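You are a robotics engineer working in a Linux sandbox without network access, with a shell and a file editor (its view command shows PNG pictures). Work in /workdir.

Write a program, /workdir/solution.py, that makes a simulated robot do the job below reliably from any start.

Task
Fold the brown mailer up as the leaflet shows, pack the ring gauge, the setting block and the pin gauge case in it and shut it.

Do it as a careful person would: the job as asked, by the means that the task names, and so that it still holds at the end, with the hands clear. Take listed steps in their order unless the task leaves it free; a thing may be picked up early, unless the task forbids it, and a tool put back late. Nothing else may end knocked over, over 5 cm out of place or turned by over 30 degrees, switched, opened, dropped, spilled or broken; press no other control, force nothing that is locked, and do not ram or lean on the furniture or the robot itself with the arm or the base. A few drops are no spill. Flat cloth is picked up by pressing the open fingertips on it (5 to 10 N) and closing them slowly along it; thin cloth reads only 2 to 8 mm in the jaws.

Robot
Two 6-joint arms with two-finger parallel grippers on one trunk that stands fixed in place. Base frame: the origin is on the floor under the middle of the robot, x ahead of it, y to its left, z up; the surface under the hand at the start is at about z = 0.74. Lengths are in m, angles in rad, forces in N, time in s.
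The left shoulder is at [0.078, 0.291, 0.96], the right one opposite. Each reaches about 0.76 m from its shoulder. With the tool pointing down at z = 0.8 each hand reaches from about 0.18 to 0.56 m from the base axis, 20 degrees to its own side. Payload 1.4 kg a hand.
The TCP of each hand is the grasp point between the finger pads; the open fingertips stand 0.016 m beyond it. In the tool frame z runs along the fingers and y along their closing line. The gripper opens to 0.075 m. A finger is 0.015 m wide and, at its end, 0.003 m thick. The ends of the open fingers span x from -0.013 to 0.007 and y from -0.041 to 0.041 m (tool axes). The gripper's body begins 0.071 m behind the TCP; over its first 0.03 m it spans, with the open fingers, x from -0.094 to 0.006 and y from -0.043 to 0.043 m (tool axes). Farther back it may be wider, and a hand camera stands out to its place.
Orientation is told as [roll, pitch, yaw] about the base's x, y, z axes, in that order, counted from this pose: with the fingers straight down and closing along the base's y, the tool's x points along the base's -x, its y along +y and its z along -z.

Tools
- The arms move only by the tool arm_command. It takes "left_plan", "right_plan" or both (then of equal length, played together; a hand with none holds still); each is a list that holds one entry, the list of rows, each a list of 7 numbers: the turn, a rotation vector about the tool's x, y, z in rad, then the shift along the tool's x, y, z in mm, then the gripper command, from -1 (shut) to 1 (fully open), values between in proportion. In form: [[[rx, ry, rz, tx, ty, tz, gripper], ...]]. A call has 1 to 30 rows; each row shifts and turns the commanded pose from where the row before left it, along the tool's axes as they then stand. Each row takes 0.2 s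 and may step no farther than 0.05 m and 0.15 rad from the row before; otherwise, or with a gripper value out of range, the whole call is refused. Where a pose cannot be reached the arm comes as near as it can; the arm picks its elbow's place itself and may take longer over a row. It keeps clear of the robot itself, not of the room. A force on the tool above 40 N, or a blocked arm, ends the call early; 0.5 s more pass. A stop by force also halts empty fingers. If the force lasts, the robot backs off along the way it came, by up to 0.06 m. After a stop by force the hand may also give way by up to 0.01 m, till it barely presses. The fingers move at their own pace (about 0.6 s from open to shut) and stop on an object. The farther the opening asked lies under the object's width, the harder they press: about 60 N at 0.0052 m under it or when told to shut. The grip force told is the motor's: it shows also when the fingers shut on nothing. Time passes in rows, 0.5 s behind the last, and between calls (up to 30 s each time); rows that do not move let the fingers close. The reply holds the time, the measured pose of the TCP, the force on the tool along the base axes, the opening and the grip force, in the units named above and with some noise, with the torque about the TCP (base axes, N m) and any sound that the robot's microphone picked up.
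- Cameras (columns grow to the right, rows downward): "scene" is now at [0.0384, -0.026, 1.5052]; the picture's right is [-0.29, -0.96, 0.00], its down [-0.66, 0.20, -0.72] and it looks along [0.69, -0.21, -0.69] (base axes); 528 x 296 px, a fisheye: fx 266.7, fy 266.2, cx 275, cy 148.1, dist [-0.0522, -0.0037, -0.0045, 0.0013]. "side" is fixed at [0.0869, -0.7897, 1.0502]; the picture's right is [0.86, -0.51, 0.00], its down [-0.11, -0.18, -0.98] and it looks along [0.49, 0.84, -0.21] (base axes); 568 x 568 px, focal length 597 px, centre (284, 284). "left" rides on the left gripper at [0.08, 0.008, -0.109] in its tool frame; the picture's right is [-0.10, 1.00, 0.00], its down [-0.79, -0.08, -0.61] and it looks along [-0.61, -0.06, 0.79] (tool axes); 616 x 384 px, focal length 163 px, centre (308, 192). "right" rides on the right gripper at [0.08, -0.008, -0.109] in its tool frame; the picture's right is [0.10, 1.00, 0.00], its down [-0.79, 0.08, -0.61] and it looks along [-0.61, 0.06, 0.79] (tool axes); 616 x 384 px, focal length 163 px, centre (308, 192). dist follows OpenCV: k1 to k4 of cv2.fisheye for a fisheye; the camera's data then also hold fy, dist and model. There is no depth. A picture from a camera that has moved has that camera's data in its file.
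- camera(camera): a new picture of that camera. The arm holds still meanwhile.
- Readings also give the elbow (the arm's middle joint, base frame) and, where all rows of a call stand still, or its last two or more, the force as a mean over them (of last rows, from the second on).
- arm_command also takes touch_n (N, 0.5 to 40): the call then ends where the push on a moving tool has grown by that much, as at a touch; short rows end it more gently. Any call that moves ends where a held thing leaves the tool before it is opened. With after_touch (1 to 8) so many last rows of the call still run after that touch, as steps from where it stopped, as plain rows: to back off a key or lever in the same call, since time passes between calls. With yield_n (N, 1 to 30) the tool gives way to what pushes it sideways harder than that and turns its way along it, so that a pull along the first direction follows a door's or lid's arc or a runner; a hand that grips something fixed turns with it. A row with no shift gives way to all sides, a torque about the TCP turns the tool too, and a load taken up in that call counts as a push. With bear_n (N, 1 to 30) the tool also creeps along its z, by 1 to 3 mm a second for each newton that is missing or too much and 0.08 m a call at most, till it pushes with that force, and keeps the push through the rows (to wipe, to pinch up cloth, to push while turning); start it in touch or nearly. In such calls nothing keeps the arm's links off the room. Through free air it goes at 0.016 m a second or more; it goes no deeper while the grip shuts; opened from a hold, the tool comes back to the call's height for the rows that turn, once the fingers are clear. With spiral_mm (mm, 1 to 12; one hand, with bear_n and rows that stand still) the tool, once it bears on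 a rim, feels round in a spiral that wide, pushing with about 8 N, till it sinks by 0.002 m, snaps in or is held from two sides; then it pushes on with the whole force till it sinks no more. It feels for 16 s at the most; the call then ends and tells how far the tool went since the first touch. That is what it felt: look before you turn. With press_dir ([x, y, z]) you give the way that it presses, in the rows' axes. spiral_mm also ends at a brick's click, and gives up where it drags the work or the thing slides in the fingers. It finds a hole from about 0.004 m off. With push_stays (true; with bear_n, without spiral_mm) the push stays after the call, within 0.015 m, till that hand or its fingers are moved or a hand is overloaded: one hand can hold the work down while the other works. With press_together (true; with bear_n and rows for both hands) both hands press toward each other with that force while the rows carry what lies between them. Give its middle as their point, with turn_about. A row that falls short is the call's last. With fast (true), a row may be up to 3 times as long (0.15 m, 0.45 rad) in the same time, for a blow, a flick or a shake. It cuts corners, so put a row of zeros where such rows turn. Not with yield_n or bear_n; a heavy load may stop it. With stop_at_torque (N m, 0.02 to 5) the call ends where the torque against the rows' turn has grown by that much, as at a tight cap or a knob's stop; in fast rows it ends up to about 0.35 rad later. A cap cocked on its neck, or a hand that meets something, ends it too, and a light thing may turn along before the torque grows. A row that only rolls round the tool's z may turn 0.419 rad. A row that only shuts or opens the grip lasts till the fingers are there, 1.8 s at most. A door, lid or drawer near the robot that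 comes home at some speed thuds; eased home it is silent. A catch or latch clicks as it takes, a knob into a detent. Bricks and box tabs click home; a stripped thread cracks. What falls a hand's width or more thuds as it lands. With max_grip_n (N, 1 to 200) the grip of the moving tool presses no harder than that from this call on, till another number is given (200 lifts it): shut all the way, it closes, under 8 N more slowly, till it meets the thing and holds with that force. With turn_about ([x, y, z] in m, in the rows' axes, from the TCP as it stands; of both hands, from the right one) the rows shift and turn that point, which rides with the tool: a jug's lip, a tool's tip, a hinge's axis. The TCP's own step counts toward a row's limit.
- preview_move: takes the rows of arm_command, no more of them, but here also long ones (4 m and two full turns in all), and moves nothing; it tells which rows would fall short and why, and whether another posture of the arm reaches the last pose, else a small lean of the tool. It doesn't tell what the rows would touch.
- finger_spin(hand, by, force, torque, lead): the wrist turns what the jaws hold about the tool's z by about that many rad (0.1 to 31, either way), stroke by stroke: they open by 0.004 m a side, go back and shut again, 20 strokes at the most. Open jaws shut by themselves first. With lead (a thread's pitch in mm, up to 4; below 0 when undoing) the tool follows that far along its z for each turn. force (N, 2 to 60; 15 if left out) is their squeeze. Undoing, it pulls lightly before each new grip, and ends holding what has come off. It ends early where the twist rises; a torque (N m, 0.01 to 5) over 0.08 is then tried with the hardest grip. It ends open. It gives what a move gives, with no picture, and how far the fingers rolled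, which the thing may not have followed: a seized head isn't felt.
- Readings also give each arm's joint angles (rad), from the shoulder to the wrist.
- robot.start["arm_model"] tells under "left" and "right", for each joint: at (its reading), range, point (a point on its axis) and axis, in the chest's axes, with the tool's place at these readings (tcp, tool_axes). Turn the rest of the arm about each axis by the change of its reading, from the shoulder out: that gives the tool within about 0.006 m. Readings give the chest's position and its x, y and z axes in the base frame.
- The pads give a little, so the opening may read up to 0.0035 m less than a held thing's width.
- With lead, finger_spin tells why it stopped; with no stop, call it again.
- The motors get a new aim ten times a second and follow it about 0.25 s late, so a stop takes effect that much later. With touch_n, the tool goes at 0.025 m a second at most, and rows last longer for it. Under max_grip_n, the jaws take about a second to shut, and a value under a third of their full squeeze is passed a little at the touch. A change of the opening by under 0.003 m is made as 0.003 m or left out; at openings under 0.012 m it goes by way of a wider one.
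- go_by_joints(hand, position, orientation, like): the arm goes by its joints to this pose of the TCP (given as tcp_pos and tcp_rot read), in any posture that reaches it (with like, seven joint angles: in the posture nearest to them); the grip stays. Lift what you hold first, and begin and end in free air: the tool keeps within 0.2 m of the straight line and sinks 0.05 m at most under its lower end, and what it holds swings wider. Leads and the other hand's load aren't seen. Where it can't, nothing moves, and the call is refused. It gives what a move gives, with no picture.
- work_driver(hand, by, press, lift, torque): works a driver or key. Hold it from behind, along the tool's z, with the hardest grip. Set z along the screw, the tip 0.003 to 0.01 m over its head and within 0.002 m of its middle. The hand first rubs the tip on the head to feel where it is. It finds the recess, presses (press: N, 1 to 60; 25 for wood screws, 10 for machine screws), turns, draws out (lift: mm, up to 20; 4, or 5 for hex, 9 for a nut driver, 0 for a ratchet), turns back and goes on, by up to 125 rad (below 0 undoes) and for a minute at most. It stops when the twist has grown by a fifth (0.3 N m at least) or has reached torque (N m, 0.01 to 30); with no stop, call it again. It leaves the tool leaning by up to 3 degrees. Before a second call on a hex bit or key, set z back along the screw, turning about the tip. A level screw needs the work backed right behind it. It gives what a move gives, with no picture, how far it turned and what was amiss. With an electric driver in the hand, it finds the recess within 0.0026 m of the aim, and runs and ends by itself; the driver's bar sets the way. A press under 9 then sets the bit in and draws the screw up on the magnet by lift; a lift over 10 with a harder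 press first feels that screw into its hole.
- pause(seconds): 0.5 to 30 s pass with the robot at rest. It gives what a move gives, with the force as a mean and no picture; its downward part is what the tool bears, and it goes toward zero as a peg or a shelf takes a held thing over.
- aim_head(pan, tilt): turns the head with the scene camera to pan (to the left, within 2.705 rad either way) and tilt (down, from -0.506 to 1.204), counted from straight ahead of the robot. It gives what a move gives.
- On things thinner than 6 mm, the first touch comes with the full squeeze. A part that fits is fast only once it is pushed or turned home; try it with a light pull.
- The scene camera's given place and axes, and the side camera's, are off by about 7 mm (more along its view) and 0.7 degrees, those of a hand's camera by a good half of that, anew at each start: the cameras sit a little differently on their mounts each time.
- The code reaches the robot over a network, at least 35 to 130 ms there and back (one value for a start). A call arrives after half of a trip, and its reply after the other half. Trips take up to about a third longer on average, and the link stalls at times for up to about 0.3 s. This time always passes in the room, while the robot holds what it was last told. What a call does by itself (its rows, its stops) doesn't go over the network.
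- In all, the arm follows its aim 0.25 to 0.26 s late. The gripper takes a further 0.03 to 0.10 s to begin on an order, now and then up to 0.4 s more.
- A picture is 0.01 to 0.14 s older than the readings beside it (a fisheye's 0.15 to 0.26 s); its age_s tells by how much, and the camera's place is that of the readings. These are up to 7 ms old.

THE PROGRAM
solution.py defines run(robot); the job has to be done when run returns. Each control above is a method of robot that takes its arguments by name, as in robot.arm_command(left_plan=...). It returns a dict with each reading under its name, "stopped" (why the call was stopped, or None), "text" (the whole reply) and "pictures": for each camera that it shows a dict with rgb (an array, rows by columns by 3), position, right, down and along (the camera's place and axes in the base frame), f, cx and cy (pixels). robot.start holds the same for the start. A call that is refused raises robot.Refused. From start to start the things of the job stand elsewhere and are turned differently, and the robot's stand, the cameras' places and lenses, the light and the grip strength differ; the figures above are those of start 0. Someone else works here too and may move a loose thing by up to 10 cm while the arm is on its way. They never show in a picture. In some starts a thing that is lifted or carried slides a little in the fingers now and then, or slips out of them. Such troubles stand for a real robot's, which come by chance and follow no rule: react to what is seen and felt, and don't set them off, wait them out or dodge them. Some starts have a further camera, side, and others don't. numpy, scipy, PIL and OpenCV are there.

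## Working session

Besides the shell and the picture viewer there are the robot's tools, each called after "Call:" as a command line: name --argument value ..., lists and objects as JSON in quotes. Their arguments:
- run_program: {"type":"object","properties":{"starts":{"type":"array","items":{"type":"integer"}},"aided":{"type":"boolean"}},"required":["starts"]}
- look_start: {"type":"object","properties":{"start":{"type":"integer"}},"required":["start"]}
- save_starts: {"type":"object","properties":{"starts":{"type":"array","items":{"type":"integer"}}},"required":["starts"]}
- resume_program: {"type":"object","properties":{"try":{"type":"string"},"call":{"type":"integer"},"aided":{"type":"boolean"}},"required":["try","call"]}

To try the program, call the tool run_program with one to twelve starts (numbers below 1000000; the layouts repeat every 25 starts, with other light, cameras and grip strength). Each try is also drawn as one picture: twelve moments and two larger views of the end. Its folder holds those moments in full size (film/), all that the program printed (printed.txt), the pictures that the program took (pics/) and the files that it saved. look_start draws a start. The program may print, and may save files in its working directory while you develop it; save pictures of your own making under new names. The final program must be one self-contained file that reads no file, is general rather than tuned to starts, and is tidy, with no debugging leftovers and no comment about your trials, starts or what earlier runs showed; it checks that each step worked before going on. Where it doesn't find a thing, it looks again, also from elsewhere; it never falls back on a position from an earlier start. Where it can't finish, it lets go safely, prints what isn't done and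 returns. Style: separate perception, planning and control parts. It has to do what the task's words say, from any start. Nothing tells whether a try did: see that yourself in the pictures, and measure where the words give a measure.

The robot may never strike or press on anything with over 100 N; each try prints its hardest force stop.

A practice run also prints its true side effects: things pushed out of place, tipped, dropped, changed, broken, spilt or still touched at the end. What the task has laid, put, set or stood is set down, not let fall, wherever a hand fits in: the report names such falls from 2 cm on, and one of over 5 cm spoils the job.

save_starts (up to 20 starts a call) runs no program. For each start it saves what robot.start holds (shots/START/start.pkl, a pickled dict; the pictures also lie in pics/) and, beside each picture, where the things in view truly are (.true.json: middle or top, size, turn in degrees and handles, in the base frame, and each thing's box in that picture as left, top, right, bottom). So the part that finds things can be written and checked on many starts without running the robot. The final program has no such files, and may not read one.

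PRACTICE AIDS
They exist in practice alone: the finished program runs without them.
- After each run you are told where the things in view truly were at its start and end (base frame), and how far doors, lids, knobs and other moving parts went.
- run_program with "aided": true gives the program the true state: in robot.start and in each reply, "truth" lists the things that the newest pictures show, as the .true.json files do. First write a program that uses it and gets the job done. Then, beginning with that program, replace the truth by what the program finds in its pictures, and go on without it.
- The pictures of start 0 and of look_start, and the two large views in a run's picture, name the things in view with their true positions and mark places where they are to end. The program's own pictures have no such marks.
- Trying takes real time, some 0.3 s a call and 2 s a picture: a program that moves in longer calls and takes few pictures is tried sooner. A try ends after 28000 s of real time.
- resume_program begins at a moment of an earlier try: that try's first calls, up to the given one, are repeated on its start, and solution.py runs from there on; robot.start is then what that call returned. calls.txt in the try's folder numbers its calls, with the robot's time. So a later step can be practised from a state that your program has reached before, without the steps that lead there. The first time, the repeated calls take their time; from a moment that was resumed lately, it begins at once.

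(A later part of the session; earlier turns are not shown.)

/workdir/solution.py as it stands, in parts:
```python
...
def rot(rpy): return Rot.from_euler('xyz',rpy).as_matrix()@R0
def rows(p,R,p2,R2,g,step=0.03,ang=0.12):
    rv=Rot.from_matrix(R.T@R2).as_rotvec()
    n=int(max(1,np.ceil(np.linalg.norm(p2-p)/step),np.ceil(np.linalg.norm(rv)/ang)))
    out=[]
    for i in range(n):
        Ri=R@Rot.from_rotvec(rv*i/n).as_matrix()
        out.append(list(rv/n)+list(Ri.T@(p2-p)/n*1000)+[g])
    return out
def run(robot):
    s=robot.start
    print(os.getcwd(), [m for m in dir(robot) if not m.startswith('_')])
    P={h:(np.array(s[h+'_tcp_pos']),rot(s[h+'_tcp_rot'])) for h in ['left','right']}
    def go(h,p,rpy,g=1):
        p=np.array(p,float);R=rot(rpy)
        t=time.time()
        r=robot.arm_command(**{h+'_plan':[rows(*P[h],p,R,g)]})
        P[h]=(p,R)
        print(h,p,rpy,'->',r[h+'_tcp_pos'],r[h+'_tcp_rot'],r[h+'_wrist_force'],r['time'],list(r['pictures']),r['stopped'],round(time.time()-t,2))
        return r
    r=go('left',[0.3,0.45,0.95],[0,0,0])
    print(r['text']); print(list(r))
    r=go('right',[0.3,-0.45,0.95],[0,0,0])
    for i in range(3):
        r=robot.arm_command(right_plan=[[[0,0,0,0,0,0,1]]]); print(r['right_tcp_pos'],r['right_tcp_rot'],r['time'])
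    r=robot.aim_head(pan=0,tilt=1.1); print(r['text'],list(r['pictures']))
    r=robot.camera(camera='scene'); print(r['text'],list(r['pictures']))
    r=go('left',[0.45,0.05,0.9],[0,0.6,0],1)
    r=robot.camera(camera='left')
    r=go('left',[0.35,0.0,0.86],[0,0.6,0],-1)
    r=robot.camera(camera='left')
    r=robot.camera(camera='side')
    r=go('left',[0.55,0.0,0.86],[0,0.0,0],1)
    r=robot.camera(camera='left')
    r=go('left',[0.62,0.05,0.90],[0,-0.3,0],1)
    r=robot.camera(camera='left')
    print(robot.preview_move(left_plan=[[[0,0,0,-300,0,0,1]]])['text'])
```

```bash
cd /workdir; ls -R runs; cat runs/003_start2/printed.txt | head -30; cat runs/003_start2/calls.txt | cut -c1-300
```

```text
runs:
003_start2

runs/003_start2:
calls.txt
film
film.png
pics
printed.txt
solution.py

runs/003_start2/film:
00_0s.png
01_0s.png
02_5s.png
03_5s.png
04_5s.png
05_8s.png
06_8s.png
07_14s.png
08_14s.png
09_14s.png
10_16s.png
11_16s.png

runs/003_start2/pics:
000_left.json
000_left.png
000_right.json
000_right.png
000_scene.json
000_scene.png
000_side.json
000_side.png
008_scene.json
008_scene.png
010_left.json
010_left.png
012_left.json
012_left.png
013_side.json
013_side.png
016_left.json
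016_left.png
018_left.json
018_left.png
/workdir/runs/003_start2 ['Refused', 'start']
left [0.3  0.45 0.95] [0, 0, 0] -> [0.2986, 0.4524, 0.955] [0.01, -0.007, 0.0] [0.1, 1.0, 2.8] 1.2 [] None 1.13
time: 1.2
left_tcp_pos: [0.2986, 0.4524, 0.955]
left_tcp_rot: [0.01, -0.007, 0.0]
left_wrist_force: [0.1, 1.0, 2.8]
left_ft_torque: [-0.02, 0.07, -0.02]
left_width: 0.075
left_grip_force: 0.1
left_joint angles: [-0.49, 0.18, 0.0, 1.726, 1.223, 1.576, -0.492]
left_elbow: [0.1192, 0.332, 1.2201]
right_tcp_pos: [0.2596, -0.0812, 1.0105]
right_tcp_rot: [0.014, -0.002, 0.005]
right_wrist_force: [0.0, 0.1, -0.6]
right_ft_torque: [-0.02, -0.01, 0.02]
right_width: 0.075
right_grip_force: 0.1
right_joint angles: [0.728, 0.209, 0.0, 1.473, 1.45, 1.562, 0.723]
right_elbow: [0.116, -0.2498, 1.2179]
left joints allow a turn about the tool's z of: [1.571, -2.618]
chest position: [-0.0, 0.0001, 0.9601]
chest axes: [[1.0, 0.0, 0.0], [0.0, 1.0, 0.0], [0.0, 0.0, 1.0]]
head pan, tilt: [-0.216, 1.141]
['stopped', 'text', 'time', 'left_tcp_pos', 'left_tcp_rot', 'left_wrist_force', 'left_ft_torque', 'left_width', 'left_grip_force', 'left_joint angles', 'left_elbow', 'right_tcp_pos', 'right_tcp_rot', 'right_wrist_force', 'right_ft_torque', 'right_width', 'right_grip_force', 'right_joint angles', 'right_elbow', "left joints allow a turn about the tool's z of", 'chest position', 'chest axes', 'head pan, tilt', 'truth', 'pictures']
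right [ 0.3  -0.45  0.95] [0, 0, 0] -> [0.2948, -0.447, 0.9505] [0.002, 0.009, -0.004] [-2.5, 1.9, -0.9] 4.4 [] None 2.64
[0.2948, -0.4471, 0.9505] [0.002, 0.009, -0.004] 5.2
[0.2949, -0.4472, 0.9504] [0.002, 0.009, -0.004] 6.0
[0.2949, -0.4472, 0.9505] [0.002, 0.009, -0.004] 6.8
time: 8.0
left_tcp_pos: [0.2984, 0.452, 0.9546]
1 1.2 s arm_command
2 4.4 s arm_command
3 5.2 s arm_command
4 6.0 s arm_command
5 6.8 s arm_command
6 8.0 s aim_head
7 8.1 s camera
8 10.3 s arm_command
9 10.3 s camera
10 11.7 s arm_command
11 11.8 s camera
12 11.9 s camera
13 13.9 s arm_command
14 14.0 s camera
15 15.4 s arm_command
16 15.4 s camera
17 15.5 s preview_move
```

View /workdir/runs/003_start2/film.png

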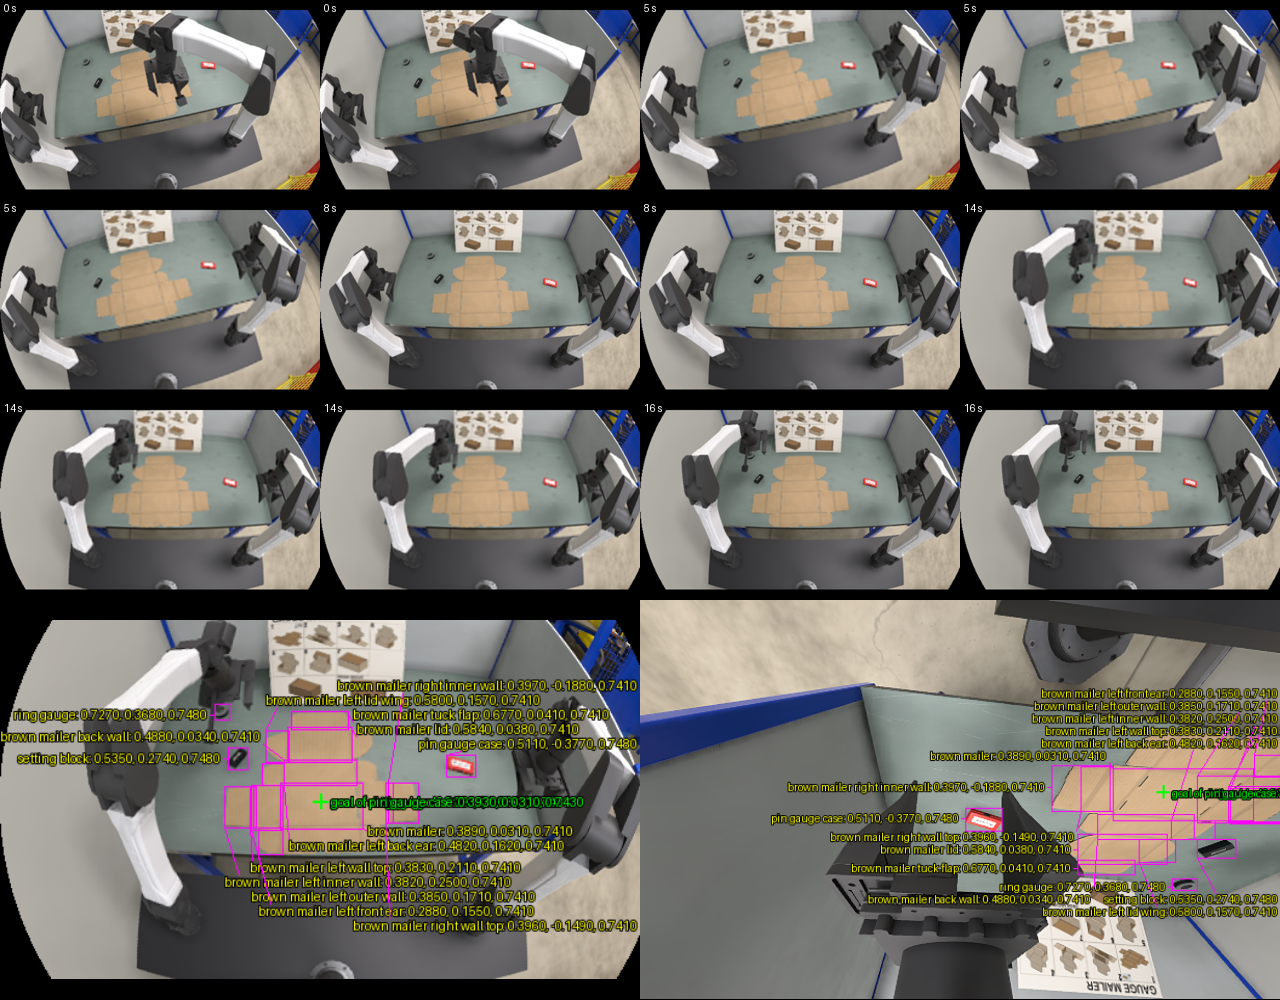

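```bash
cd /workdir; python3 - <<'EOF'
s=open('solution.py').read()
s=s[:s.index("    r=go('left',[0.3,0.45")]+'''
    r=go('left',[0.3,0.45,0.95],[0,0,0])
    r=go('right',[0.3,-0.45,0.95],[0,0,0])
    p=np.array([0.45,0.05,0.9]);R=rot([0,0.6,0])
    rr=rows(*P['left'],p,R,1)
    print(len(rr))
    print(robot.preview_move(left_plan=[rr]))
    r=go('left',[0.45,0.05,0.9],[0,0.6,0],1)
    print(r['text'])
'''
open('solution.py','w').write(s)
EOF
```

```text
(no output)
```

Call:
run_program --starts '[2]'

```text
start 2: the program ran to its end; ended at 7 s after 4 calls; force stops 0; side effects: none; picture: runs/004_start2/film.png
truly, at the start (base frame, m): brown mailer middle [0.389, 0.031, 0.741], turned -88.0 degrees; ring gauge middle [0.727, 0.368, 0.748], turned -105.0 degrees; brown mailer inside top [0.393, 0.031, 0.743], turned -88.0 degrees; setting block middle [0.535, 0.274, 0.748], turned 149.0 degrees; pin gauge case middle [0.511, -0.377, 0.748], turned -105.0 degrees; brown mailer right front ear middle [0.297, -0.1, 0.741], turned to -0.0 degrees (shut 90.0, open 0.0); brown mailer front wall middle [0.292, 0.027, 0.741], turned to 0.0 degrees (shut 90.0, open 0.0); brown mailer right outer wall middle [0.394, -0.109, 0.741], turned to -0.0 degrees (shut 90.0, open 0.0); brown mailer right wall top middle [0.396, -0.149, 0.741], turned to 0.0 degrees (shut 90.0, open 0.0); brown mailer right inner wall middle [0.397, -0.188, 0.741], turned to 0.0 degrees (shut 90.0, open 0.0); brown mailer right back ear middle [0.491, -0.093, 0.741], turned to 0.0 degrees (shut 90.0, open 0.0); brown mailer left front ear middle [0.288, 0.155, 0.741], turned to -0.0 degrees (shut 90.0, open 0.0); brown mailer back wall middle [0.488, 0.034, 0.741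], turned to -0.0 degrees (shut 90.0, open 0.0); brown mailer left inner wall middle [0.382, 0.25, 0.741], turned to 0.0 degrees (shut 90.0, open 0.0); brown mailer left outer wall middle [0.385, 0.171, 0.741], turned to 0.0 degrees (shut 90.0, open 0.0); brown mailer left wall top middle [0.383, 0.211, 0.741], turned to 0.0 degrees (shut 90.0, open 0.0)
truly, at the end (base frame, m): brown mailer middle [0.389, 0.031, 0.741], turned -88.0 degrees; ring gauge middle [0.727, 0.368, 0.748], turned -105.0 degrees; brown mailer inside top [0.393, 0.031, 0.743], turned -88.0 degrees; setting block middle [0.535, 0.274, 0.748], turned 149.0 degrees; pin gauge case middle [0.511, -0.377, 0.748], turned -105.0 degrees; brown mailer left inner wall middle [0.382, 0.25, 0.741], turned to 0.0 degrees (shut 90.0, open 0.0); brown mailer left wall top middle [0.383, 0.211, 0.741], turned to 0.0 degrees (shut 90.0, open 0.0); brown mailer left outer wall middle [0.385, 0.171, 0.741], turned to 0.0 degrees (shut 90.0, open 0.0); brown mailer left front ear middle [0.288, 0.155, 0.741], turned to -0.0 degrees (shut 90.0, open 0.0); brown mailer left back ear middle [0.482, 0.162, 0.741], turned to 0.0 degrees (shut 90.0, open 0.0); brown mailer left lid wing middle [0.58, 0.157, 0.741], turned to 0.0 degrees (shut 90.0, open 0.0); brown mailer front wall middle [0.292, 0.027, 0.741], turned to 0.0 degrees (shut 90.0, open 0.0); brown mailer back wall middle [0.488, 0.034, 0.741], turned to -0.0 degrees (shut 90.0, open 0.0); brown mailer lid middle [0.584, 0.038, 0.741], turned to -0.0 degrees (shut 90.0, open 0.0); brown mailer right inner wall middle [0.397, -0.188, 0.741], turned to 0.0 degrees (shut 90.0, open 0.0); brown mailer right wall top middle [0.396, -0.149, 0.741], turned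 to 0.0 degrees (shut 90.0, open 0.0)
truly, parts that move: brown mailer right front ear turns from 90 (shut) to 0 (open) degrees: -0 at the start, -0 to -0 on the way, -0 at the end; brown mailer front wall turns from 90 (shut) to 0 (open) degrees: 0 at the start, 0 to 0 on the way, 0 at the end; brown mailer right outer wall turns from 90 (shut) to 0 (open) degrees: -0 at the start, -0 to -0 on the way, -0 at the end; brown mailer right wall top turns from 90 (shut) to 0 (open) degrees: 0 at the start, 0 to 0 on the way, 0 at the end; brown mailer right inner wall turns from 90 (shut) to 0 (open) degrees: 0 at the start, 0 to 0 on the way, 0 at the end; brown mailer right back ear turns from 90 (shut) to 0 (open) degrees: 0 at the start, 0 to 0 on the way, 0 at the end; brown mailer left front ear turns from 90 (shut) to 0 (open) degrees: -0 at the start, -0 to -0 on the way, -0 at the end; brown mailer back wall turns from 90 (shut) to 0 (open) degrees: -0 at the start, -0 to -0 on the way, -0 at the end
/workdir/runs/004_start2 ['Refused', 'start']
left [0.3  0.45 0.95] [0, 0, 0] -> [0.298, 0.4524, 0.9548] [0.01, -0.005, 0.0] [-1.8, -0.2, 1.1] 1.2 [] None 0.71
right [ 0.3  -0.45  0.95] [0, 0, 0] -> [0.2948, -0.4472, 0.9508] [0.002, 0.009, -0.002] [-2.4, 1.6, -1.8] 4.4 [] None 1.74
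15
{'stopped': None, 'text': 'left hand would fall short: row 8, 9, 10, 11, 12, 13, 14, 15 (row 8: joint 4 at its end (1 is at the shoulder); short by 0.005 m and 0.017 rad; no clear posture reaches the last pose from here; it does with the tool turned by [-0.314, -0.367, 0.209] rad about the base axes)', 'left hand would fall short': 'row 8, 9, 10, 11, 12, 13, 14, 15 (row 8: joint 4 at its end (1 is at the shoulder); short by 0.005 m and 0.017 rad; no clear posture reaches the last pose from here; it does with the tool turned by [-0.314, -0.367, 0.209] rad about the base axes)', 'pictures': {}}
left [0.45 0.05 0.9 ] [0, 0.6, 0] -> [0.3781, 0.2444, 0.9245] [0.0, 0.297, -0.003] [-5.9, 1.7, -0.9] 6.6 [] None 1.26
time: 6.6
left_tcp_pos: [0.3781, 0.2444, 0.9245]
left_tcp_rot: [0.0, 0.297, -0.003]
left_wrist_force: [-5.9, 1.7, -0.9]
left_ft_torque: [0.05, -0.1, 0.0]
left_width: 0.075
left_grip_force: 0.1
left_joint angles: [0.136, 0.667, 0.0, 1.248, 1.522, 1.532, 0.127]
left_elbow: [0.2411, 0.275, 1.168]
left hand out of reach, approached as far as the arm can: row 8 (row 8: joint 4 at its end (1 is at the shoulder); short by 0.005 m and 0.017 rad)
right_tcp_pos: [0.2948, -0.4474, 0.9509]
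right_tcp_rot: [0.002, 0.007, -0.002]
right_wrist_force: [-1.8, 1.7, 0.0]
right_ft_torque: [-0.03, 0.07, -0.01]
right_width: 0.075
right_grip_force: 0.0
right_joint angles: [-0.485, 0.178, 0.0, 1.747, 1.223, 1.574, -0.482]
right_elbow: [0.1189, -0.3311, 1.22]
left joints allow a turn about the tool's z of: [2.269, -1.92]
chest position: [-0.0, 0.0001, 0.9601]
chest axes: [[1.0, 0.0, 0.0], [0.0, 1.0, 0.0], [0.0, 0.0, 1.0]]
head pan, tilt: [-0.216, 1.141]
```

```bash
cd /workdir; ls runs; cat runs/*/printed.txt | tail -32
```

```text
003_start2
004_start2
left [0.35 0.   0.86] [0, 0.6, 0] -> [0.294, 0.1929, 0.8544] [0.007, 0.323, 0.002] [3.9, -1.8, 0.1] 11.7 [] None 0.84
left [0.55 0.   0.86] [0, 0.0, 0] -> [0.4788, 0.1882, 0.9145] [-0.014, -0.279, 0.007] [-6.2, 1.3, -1.4] 13.9 [] None 1.93
left [0.62 0.05 0.9 ] [0, -0.3, 0] -> [0.5377, 0.2367, 0.9638] [-0.003, -0.56, 0.001] [0.4, -0.5, -0.5] 15.4 [] None 1.35
left hand would fall short: row 1 (row 1: the arm can't take that pose from this posture; short by 0.22 m and 0.0 rad; no clear posture reaches the last pose from here)
/workdir/runs/004_start2 ['Refused', 'start']
left [0.3  0.45 0.95] [0, 0, 0] -> [0.298, 0.4524, 0.9548] [0.01, -0.005, 0.0] [-1.8, -0.2, 1.1] 1.2 [] None 0.71
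right [ 0.3  -0.45  0.95] [0, 0, 0] -> [0.2948, -0.4472, 0.9508] [0.002, 0.009, -0.002] [-2.4, 1.6, -1.8] 4.4 [] None 1.74
15
{'stopped': None, 'text': 'left hand would fall short: row 8, 9, 10, 11, 12, 13, 14, 15 (row 8: joint 4 at its end (1 is at the shoulder); short by 0.005 m and 0.017 rad; no clear posture reaches the last pose from here; it does with the tool turned by [-0.314, -0.367, 0.209] rad about the base axes)', 'left hand would fall short': 'row 8, 9, 10, 11, 12, 13, 14, 15 (row 8: joint 4 at its end (1 is at the shoulder); short by 0.005 m and 0.017 rad; no clear posture reaches the last pose from here; it does with the tool turned by [-0.314, -0.367, 0.209] rad about the base axes)', 'pictures': {}}
left [0.45 0.05 0.9 ] [0, 0.6, 0] -> [0.3781, 0.2444, 0.9245] [0.0, 0.297, -0.003] [-5.9, 1.7, -0.9] 6.6 [] None 1.26
time: 6.6
left_tcp_pos: [0.3781, 0.2444, 0.9245]
left_tcp_rot: [0.0, 0.297, -0.003]
left_wrist_force: [-5.9, 1.7, -0.9]
left_ft_torque: [0.05, -0.1, 0.0]
left_width: 0.075
left_grip_force: 0.1
left_joint angles: [0.136, 0.667, 0.0, 1.248, 1.522, 1.532, 0.127]
left_elbow: [0.2411, 0.275, 1.168]
left hand out of reach, approached as far as the arm can: row 8 (row 8: joint 4 at its end (1 is at the shoulder); short by 0.005 m and 0.017 rad)
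right_tcp_pos: [0.2948, -0.4474, 0.9509]
right_tcp_rot: [0.002, 0.007, -0.002]
right_wrist_force: [-1.8, 1.7, 0.0]
right_ft_torque: [-0.03, 0.07, -0.01]
right_width: 0.075
right_grip_force: 0.0
right_joint angles: [-0.485, 0.178, 0.0, 1.747, 1.223, 1.574, -0.482]
right_elbow: [0.1189, -0.3311, 1.22]
left joints allow a turn about the tool's z of: [2.269, -1.92]
chest position: [-0.0, 0.0001, 0.9601]
chest axes: [[1.0, 0.0, 0.0], [0.0, 1.0, 0.0], [0.0, 0.0, 1.0]]
head pan, tilt: [-0.216, 1.141]
```

```bash
cd /workdir/runs/003_start2/pics; python3 -c "
from PIL import Image
W=Image.new('RGB',(616*2,384*2))
for k,n in enumerate(['010_left','012_left','016_left','018_left']):
    W.paste(Image.open(n+'.png'),(616*(k%2),384*(k//2)))
W.resize((1848,1152),Image.LANCZOS).save('/tmp/a.png')
Image.open('008_scene.png').resize((528*3,296*3),Image.LANCZOS).save('/tmp/b.png')
"; cat 008_scene.json 010_left.json
```

```text
{"position": [0.0209, 0.0001, 1.4788], "right": [0.0002, -1.0, 0.0], "down": [-0.891, -0.0002, -0.4541], "along": [0.4541, 0.0001, -0.891], "f": 266.7, "cx": 275.0, "cy": 148.1, "fy": 266.2, "dist": [-0.0522, -0.0037, -0.0045, 0.0013], "model": "fisheye", "age_s": 0.188}{"position": [0.3323, 0.2501, 1.0509], "right": [0.0975, 0.995, -0.0232], "down": [0.9293, -0.0826, 0.3601], "along": [0.3563, -0.0567, -0.9326], "f": 162.6, "cx": 308.0, "cy": 192.0, "age_s": 0.047}
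```

View /tmp/a.png

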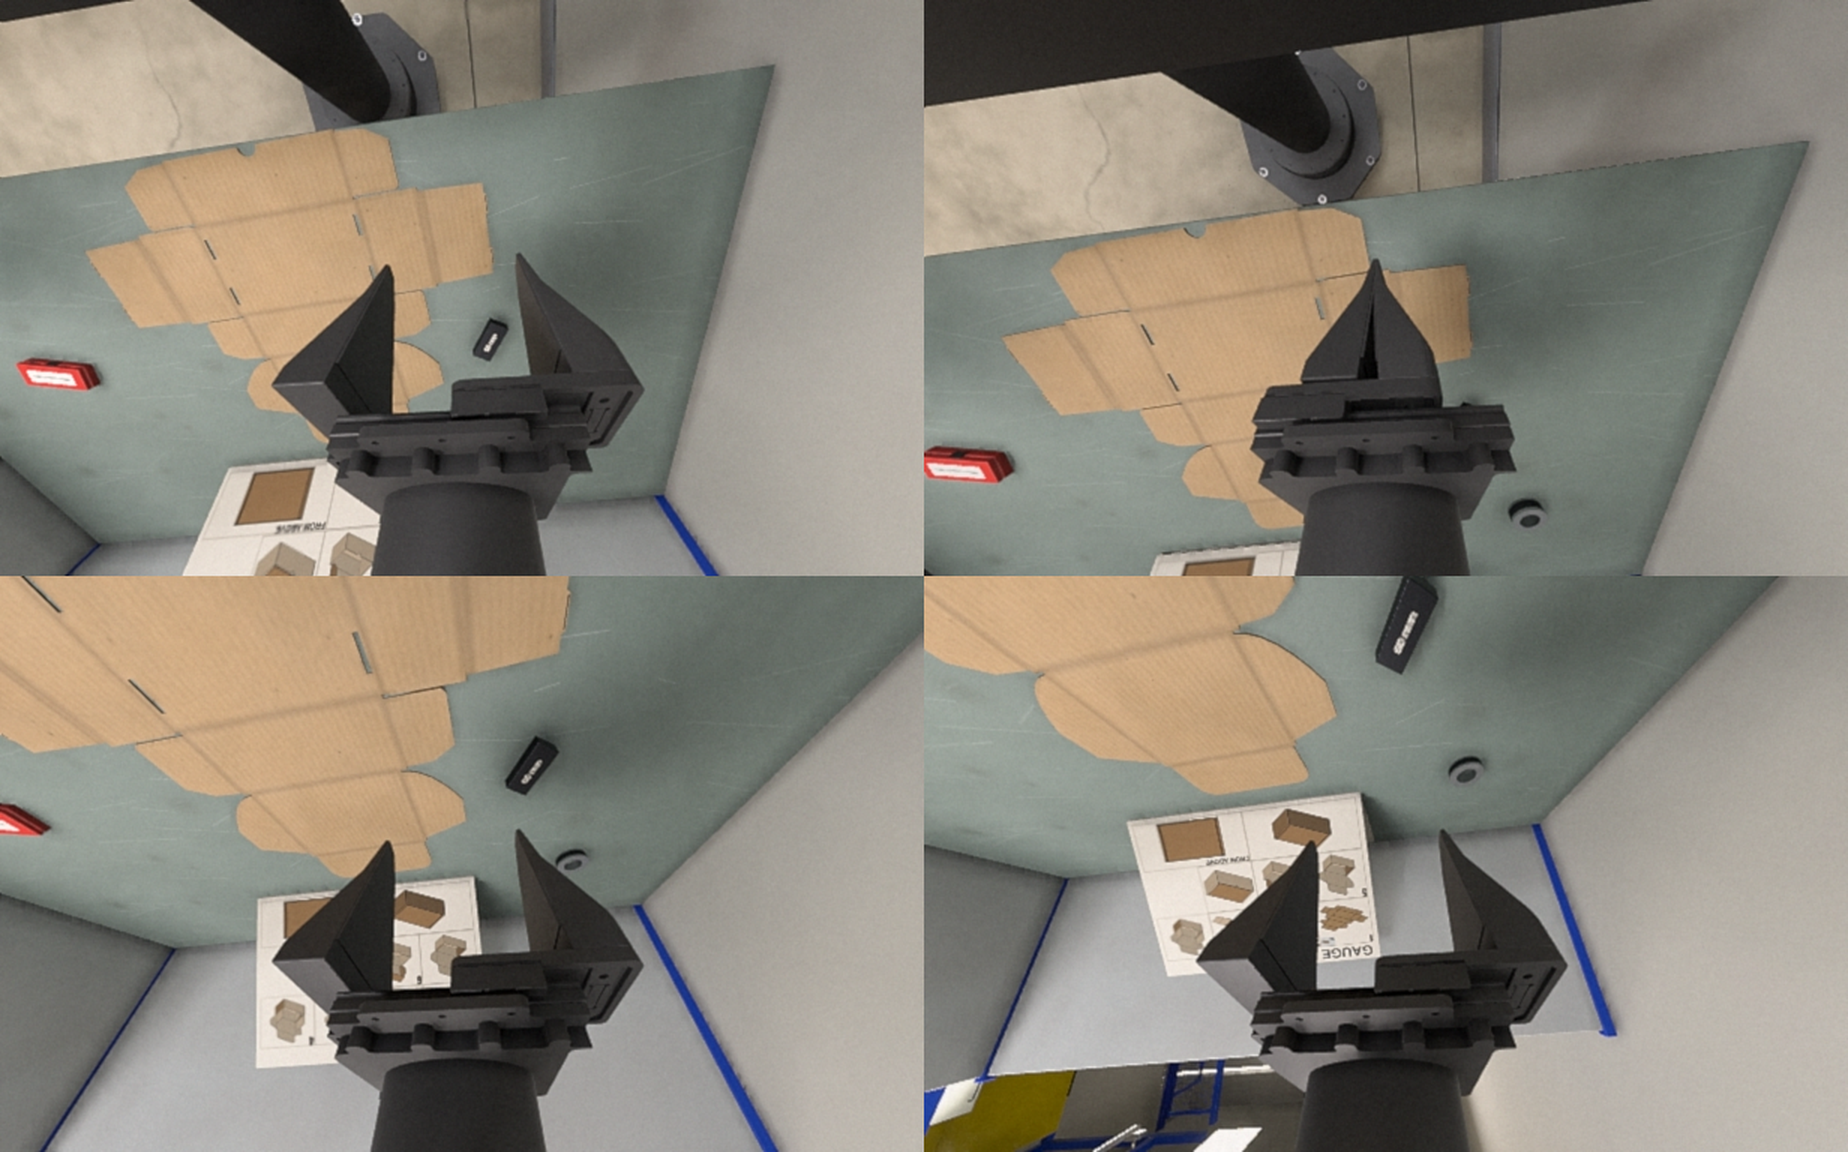

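View /tmp/b.png

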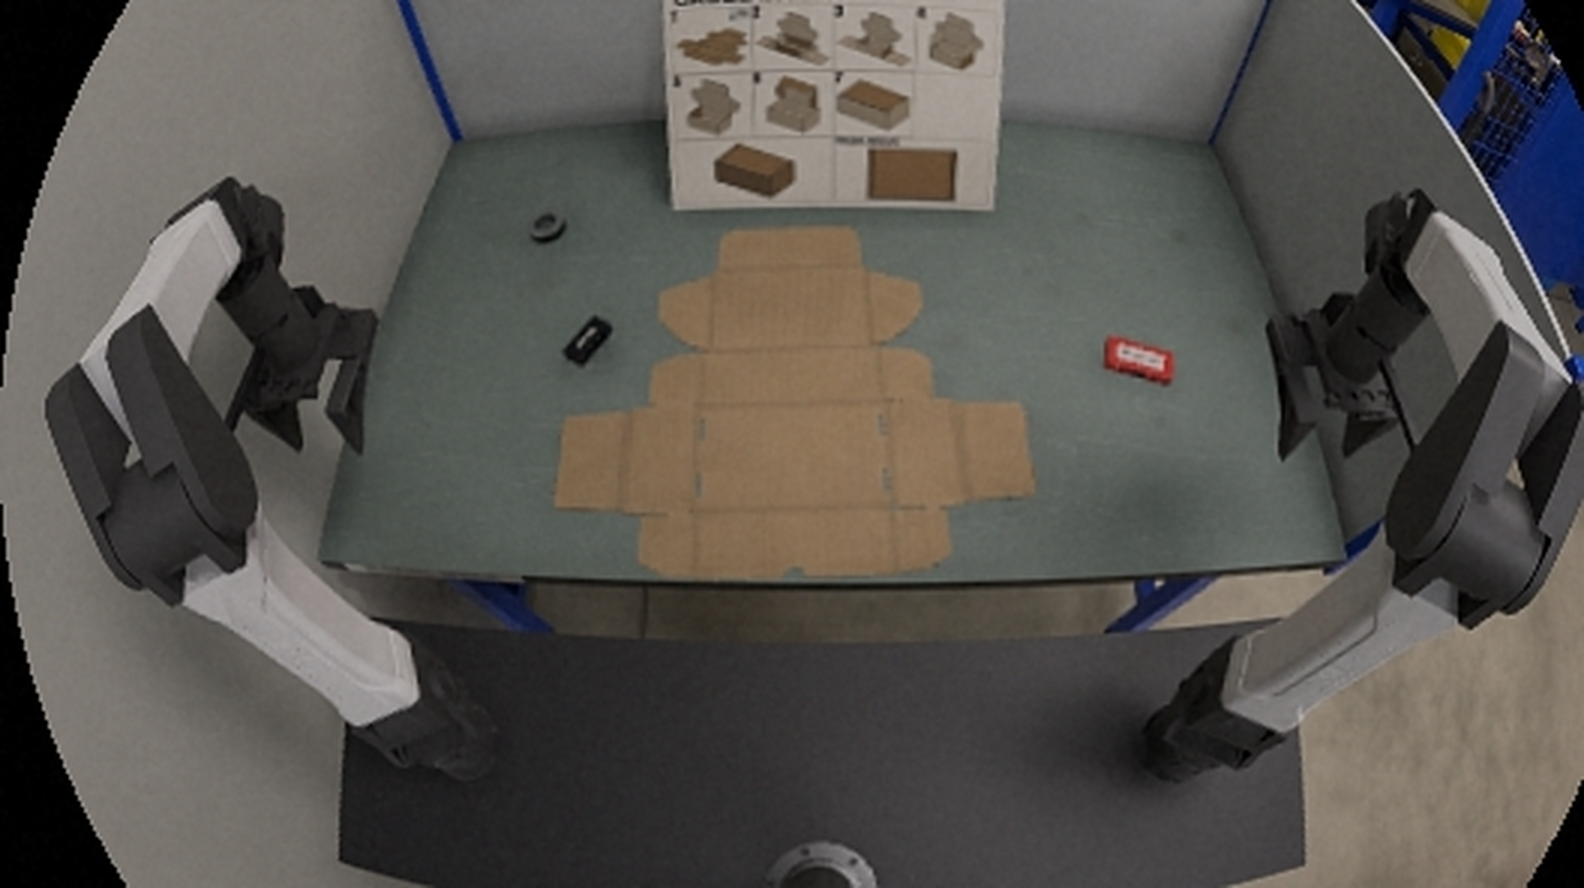

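```bash
cd /workdir/dev; cat > cam.py <<'EOF'
import numpy as np, json, cv2
from PIL import Image
def load(path):
    c=json.load(open(path+'.json')); c={k:(np.array(v) if isinstance(v,list) else v) for k,v in c.items()}
    c['rgb']=np.array(Image.open(path+'.png').convert('RGB')); return c
def project(c,P):
    P=np.asarray(P,float)-c['position']
    x,y,z=P@c['right'],P@c['down'],P@c['along']
    if c.get('model')=='fisheye':
        r=np.hypot(x,y)+1e-12; th=np.arctan2(r,z); k=c['dist']; t2=th*th
        d=th*(1+t2*(k[0]+t2*(k[1]+t2*(k[2]+t2*k[3]))))
        return np.stack([c['cx']+c['f']*d*x/r,c['cy']+c['fy']*d*y/r],-1)
    z=np.maximum(z,1e-4)
    return np.stack([c['cx']+c['f']*x/z,c['cy']+c['f']*y/z],-1)
def rectify(c,origin,yaw,xr,yr,res=0.001,z=0.743):
    xs=np.arange(xr[1],xr[0],-res); ys=np.arange(yr[1],yr[0],-res)
    X,Y=np.meshgrid(xs,ys,indexing='ij')
    P=np.stack([origin[0]+np.cos(yaw)*X-np.sin(yaw)*Y,origin[1]+np.sin(yaw)*X+np.cos(yaw)*Y,z+0*X],-1)
    uv=project(c,P).astype(np.float32)-0.5
    return cv2.remap(c['rgb'],uv[...,0],uv[...,1],cv2.INTER_CUBIC)
EOF
python3 -c "
from cam import *
ims=[]
for p,o,y in [('../runs/003_start2/pics/010_left',[0.389,0.031],2),('../runs/003_start2/pics/016_left',[0.389,0.031],2),('../runs/003_start2/pics/018_left',[0.389,0.031],2),('../shots/1/pics/000_side',[0.306,0],-18),('../shots/17/pics/000_side',[0.283,-0.013],-24),('../shots/11/pics/000_side',[0.269,-0.123],9)]:
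    ims.append(rectify(load(p),o,np.radians(y),(-0.18,0.38),(-0.3,0.3))[:560,:600])
Image.fromarray(np.vstack([np.hstack(ims[:3]),np.hstack(ims[3:])])).save('/tmp/a.png')
"
```

```text
(no output)
```

View /tmp/a.png

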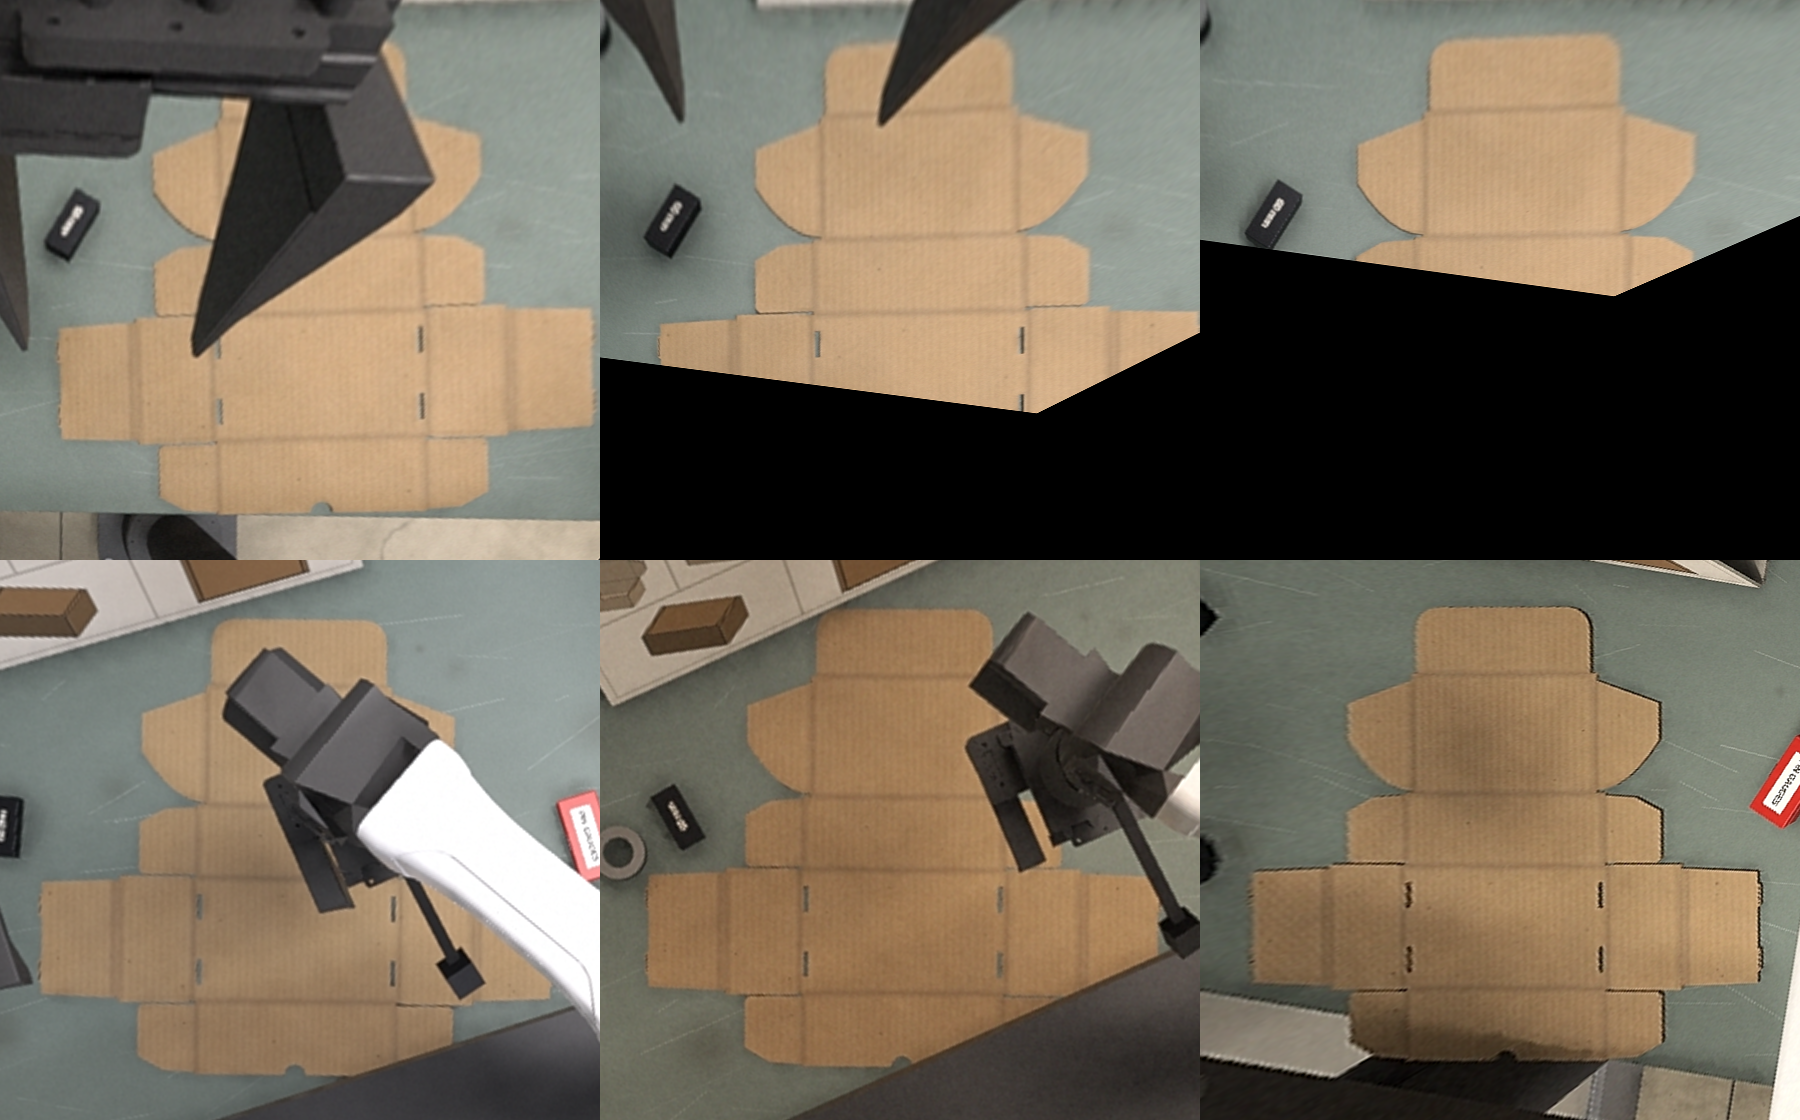

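```bash
cd /workdir/dev; cat > kin.py <<'EOF'
import numpy as np
from scipy.spatial.transform import Rotation as Rot
R0=np.diag([-1.,1,-1])
def rot(rpy): return Rot.from_euler('xyz',rpy).as_matrix()@R0
def Rx(a): c,s=np.cos(a),np.sin(a); return np.array([[1,0,0],[0,c,-s],[0,s,c]])
def Ry(a): c,s=np.cos(a),np.sin(a); return np.array([[c,0,s],[0,1,0],[-s,0,c]])
def Rz(a): c,s=np.cos(a),np.sin(a); return np.array([[c,-s,0],[s,c,0],[0,0,1]])
SIDE={'left':1,'right':-1}
L0,L1,L2,A2,L3,TX,TZ=0.02,0.264,np.hypot(0.245,0.06),np.arctan2(0.06,0.245),0.074,0.044,0.1663
LO=np.array([-2.58309,-1.53589,0.03491,-1.53589,0.03491,-2.05949]);HI=np.array([3.01942,2.05949,3.05433,1.53589,3.10669,2.05949])
def fk(h,q,par=None):
    l0,l1,l2,a2,l3,tx,tz=par if par is not None else (L0,L1,L2,A2,L3,TX,TZ)
    s=SIDE[h]; Z=Rz(-s*q[0]); th=q[1]+q[2]+q[3]
    r=l0+l1*np.sin(q[1])+l2*np.sin(q[1]+q[2]-a2)+l3*np.sin(th)
    z=l1*np.cos(q[1])+l2*np.cos(q[1]+q[2]-a2)+l3*np.cos(th)
    R=Z@Ry(th)@Rx(-s*(q[4]-np.pi/2))@Rz(-s*q[5])
    return np.array([0.06,0.3*s,0.96])+Z@[r,0,z]+R@[tx,0,tz],R
def ik(h,p,R):
    s=SIDE[h]; W=p-R@[TX,0,TZ]-[0.06,0.3*s,0.96]
    phi=np.arctan2(W[1],W[0]); M=Rz(-phi)@R
    b=np.arcsin(np.clip(-M[1,2],-1,1)); th=np.arctan2(M[0,2],M[2,2])%(2*np.pi); c=np.arctan2(M[1,0],M[1,1])
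    r=np.hypot(W[0],W[1])-L0-L3*np.sin(th); z=W[2]-L3*np.cos(th); d=np.hypot(r,z)
    ce=(d*d-L1*L1-L2*L2)/(2*L1*L2); e=np.arccos(np.clip(ce,-1,1))
    q2=np.arctan2(r,z)-np.arctan2(L2*np.sin(e),L1+L2*np.cos(e)); q3=e+A2
    q=np.array([-s*phi,q2,q3,th-q2-q3,np.pi/2-s*b,-s*c])
    margin=min((q-LO).min(),(HI-q).min(),(L1+L2-d)*10)
    return q,margin
EOF
python3 -c "
from kin import *
import pickle
from scipy.optimize import least_squares
D=[]
for i in range(25):
    s=pickle.load(open(f'../shots/{i}/start.pkl','rb'))
    for h in ['left','right']:
        m=s['arm_model'][h]; q=np.delete(m['at'],2); D.append((h,q,np.array(m['tcp'])+[0,0,0.96],np.array(m['tool_axes']).T,np.array(s[h+'_tcp_pos']),rot(s[h+'_tcp_rot']),np.delete(s[h+'_joint angles'],2)))
for h,q,p,R,p2,R2,qq in D[:8]:
    a,B=fk(h,q); print(h,np.round((a-p)*1000,1),np.round(Rot.from_matrix(B.T@R).as_rotvec(),4),np.round((p2-p)*1000,1),np.round(Rot.from_matrix(R2.T@R).as_rotvec(),4),np.round(ik(h,p,R)[0]-q,4),np.round(qq-q,4))
r=least_squares(lambda x:np.concatenate([fk(h,q,x)[0]-p for h,q,p,*_ in D]),[L0,L1,L2,A2,L3,TX,TZ]); print(r.x,np.abs(r.fun).max())
print(np.array([np.r_[d[2],Rot.from_matrix(d[3]@R0).as_euler('xyz')] for d in D]).round(2))
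"
```

```text
left [ 0. -0. -0.] [ 0.0001 -0.0002  0.0001] [0.  0.1 0. ] [0.0004 0.0003 0.0003] [-0.     -0.0003  0.0003 -0.0002 -0.     -0.0002] [-0.001  -0.0007  0.0007  0.0004 -0.0011 -0.0008]
right [ 0.  0. -0.] [-0.0001 -0.     -0.0001] [ 0.   0.1 -0.1] [-0.0009  0.0004 -0.0001] [ 0.     -0.0002  0.0001  0.     -0.     -0.0001] [0.0001 0.0003 0.0007 0.0001 0.0002 0.0002]
left [-0. -0.  0.] [-0.0001  0.     -0.    ] [ 0.  -0.1  0. ] [-0.0005 -0.0008 -0.0009] [-0.0001  0.0001 -0.0001  0.      0.0001 -0.0001] [ 0.0004 -0.     -0.0001  0.0007 -0.0002 -0.0004]
right [-0.  -0.1 -0. ] [-0.0001 -0.0001  0.    ] [ 0.2 -0.1  0. ] [-0.0003 -0.0011 -0.0003] [ 0.      0.0001 -0.0003 -0.     -0.0001  0.0001] [-0.0001 -0.0004 -0.0001 -0.0011 -0.001   0.0002]
left [ 0. -0. -0.] [ 0.      0.0001 -0.0001] [-0.1  0.3 -0.1] [0.0006 0.0011 0.0001] [-0.0001  0.     -0.0002  0.0002  0.      0.    ] [-0.0004 -0.0002  0.0006 -0.0003 -0.0003 -0.0001]
right [0. 0. 0.] [0.     0.0001 0.    ] [0.2 0.2 0.1] [0.0004 0.0006 0.0005] [ 0.     -0.0001  0.0003 -0.0001 -0.      0.0001] [ 0.0007 -0.0003  0.0006  0.0001  0.0005  0.0003]
left [-0.   0.   0.1] [-0.0001 -0.     -0.    ] [-0.2  0.  -0.2] [-0.0007  0.      0.0004] [ 0.0001  0.0001  0.0001 -0.0002  0.0001  0.0001] [ 0.0002  0.0008  0.001  -0.001  -0.0003  0.0005]
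right [ 0. -0.  0.] [-0.     -0.      0.0001] [-0.1  0.3  0.1] [ 0.0004 -0.0001 -0.0007] [ 0.0001 -0.      0.0001 -0.0001 -0.      0.0001] [-0.0004 -0.0008 -0.0001  0.0002 -0.0005  0.0013]
[0.02009658 0.26397185 0.25215157 0.24024658 0.07392739 0.0439995
 0.16636284] 7.510879025726669e-05
[[ 0.3   0.15  0.99  0.01 -0.01 -0.  ]
 [ 0.32 -0.09  0.95  0.01 -0.01  0.01]
 [ 0.32  0.22  1.   -0.    0.03 -0.  ]
 [ 0.31 -0.12  0.98  0.01 -0.   -0.02]
 [ 0.24  0.49  1.    0.02  0.    0.  ]
 [ 0.26 -0.08  1.01  0.01 -0.    0.  ]
 [ 0.29  0.16  0.97 -0.02 -0.01 -0.  ]
 [ 0.26 -0.08  1.    0.02 -0.    0.  ]
 [ 0.29  0.16  1.02  0.   -0.01 -0.  ]
 [ 0.31 -0.13  0.95  0.02 -0.01 -0.  ]
 [ 0.27  0.05  0.95 -0.01  0.01 -0.01]
 [ 0.29 -0.27  0.99  0.01 -0.    0.  ]
 [ 0.26  0.47  1.    0.   -0.    0.  ]
 [ 0.32 -0.1   0.95  0.02 -0.    0.  ]
 [ 0.3   0.14  0.99 -0.02 -0.    0.  ]
 [ 0.26 -0.08  1.01  0.02 -0.    0.  ]
 [ 0.35  0.19  0.95  0.01 -0.01 -0.  ]
 [ 0.27 -0.06  1.01  0.   -0.01  0.01]
 [ 0.32  0.24  0.95 -0.01 -0.01 -0.  ]
 [ 0.27 -0.04  0.95 -0.   -0.01  0.01]
 [ 0.26  0.47  1.02  0.01  0.    0.  ]
 [ 0.3  -0.13  0.95 -0.    0.02  0.01]
 [ 0.33  0.08  0.95  0.   -0.01 -0.  ]
 [ 0.35 -0.19  0.95  0.01 -0.01  0.  ]
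 [ 0.38  0.25  0.95 -0.   -0.01 -0.  ]
 [ 0.27 -0.05  0.95  0.   -0.02  0.  ]
 [ 0.26  0.09  1.   -0.01 -0.   -0.01]
 [ 0.29 -0.16  1.    0.01 -0.    0.  ]
 [ 0.29  0.16  1.01 -0.01  0.01 -0.  ]
 [ 0.32 -0.08  0.95  0.02 -0.01  0.  ]
 [ 0.37  0.16  0.95 -0.   -0.03 -0.  ]
 [ 0.29 -0.16  0.98  0.01 -0.    0.  ]
 [ 0.27  0.06  0.97 -0.   -0.01 -0.  ]
 [ 0.28 -0.18  1.    0.01 -0.   -0.  ]
 [ 0.27  0.45  1.01  0.02  0.    0.01]
 [ 0.29 -0.16  1.01  0.01 -0.    0.  ]
 [ 0.36  0.18  0.95  0.   -0.03 -0.  ]
 [ 0.31 -0.13  0.95  0.02 -0.    0.  ]
 [ 0.27  0.05  0.95 -0.02 -0.   -0.  ]
 [ 0.33 -0.28  1.03 -0.01 -0.01  0.  ]
 [ 0.25  0.48  0.99  0.01  0.01  0.  ]
 [ 0.28 -0.44  1.   -0.01  0.   -0.  ]
 [ 0.32  0.24  1.02  0.01 -0.02 -0.  ]
 [ 0.27 -0.02  0.95  0.01 -0.    0.01]
 [ 0.3   0.15  1.   -0.02 -0.   -0.  ]
 [ 0.26 -0.07  1.01  0.02 -0.    0.01]
 [ 0.27  0.45  0.97  0.01 -0.    0.  ]
 [ 0.31 -0.12  0.95  0.02 -0.01  0.  ]
 [ 0.26  0.46  0.95  0.01  0.02  0.01]
 [ 0.31 -0.11  0.95 -0.    0.01  0.01]]
```

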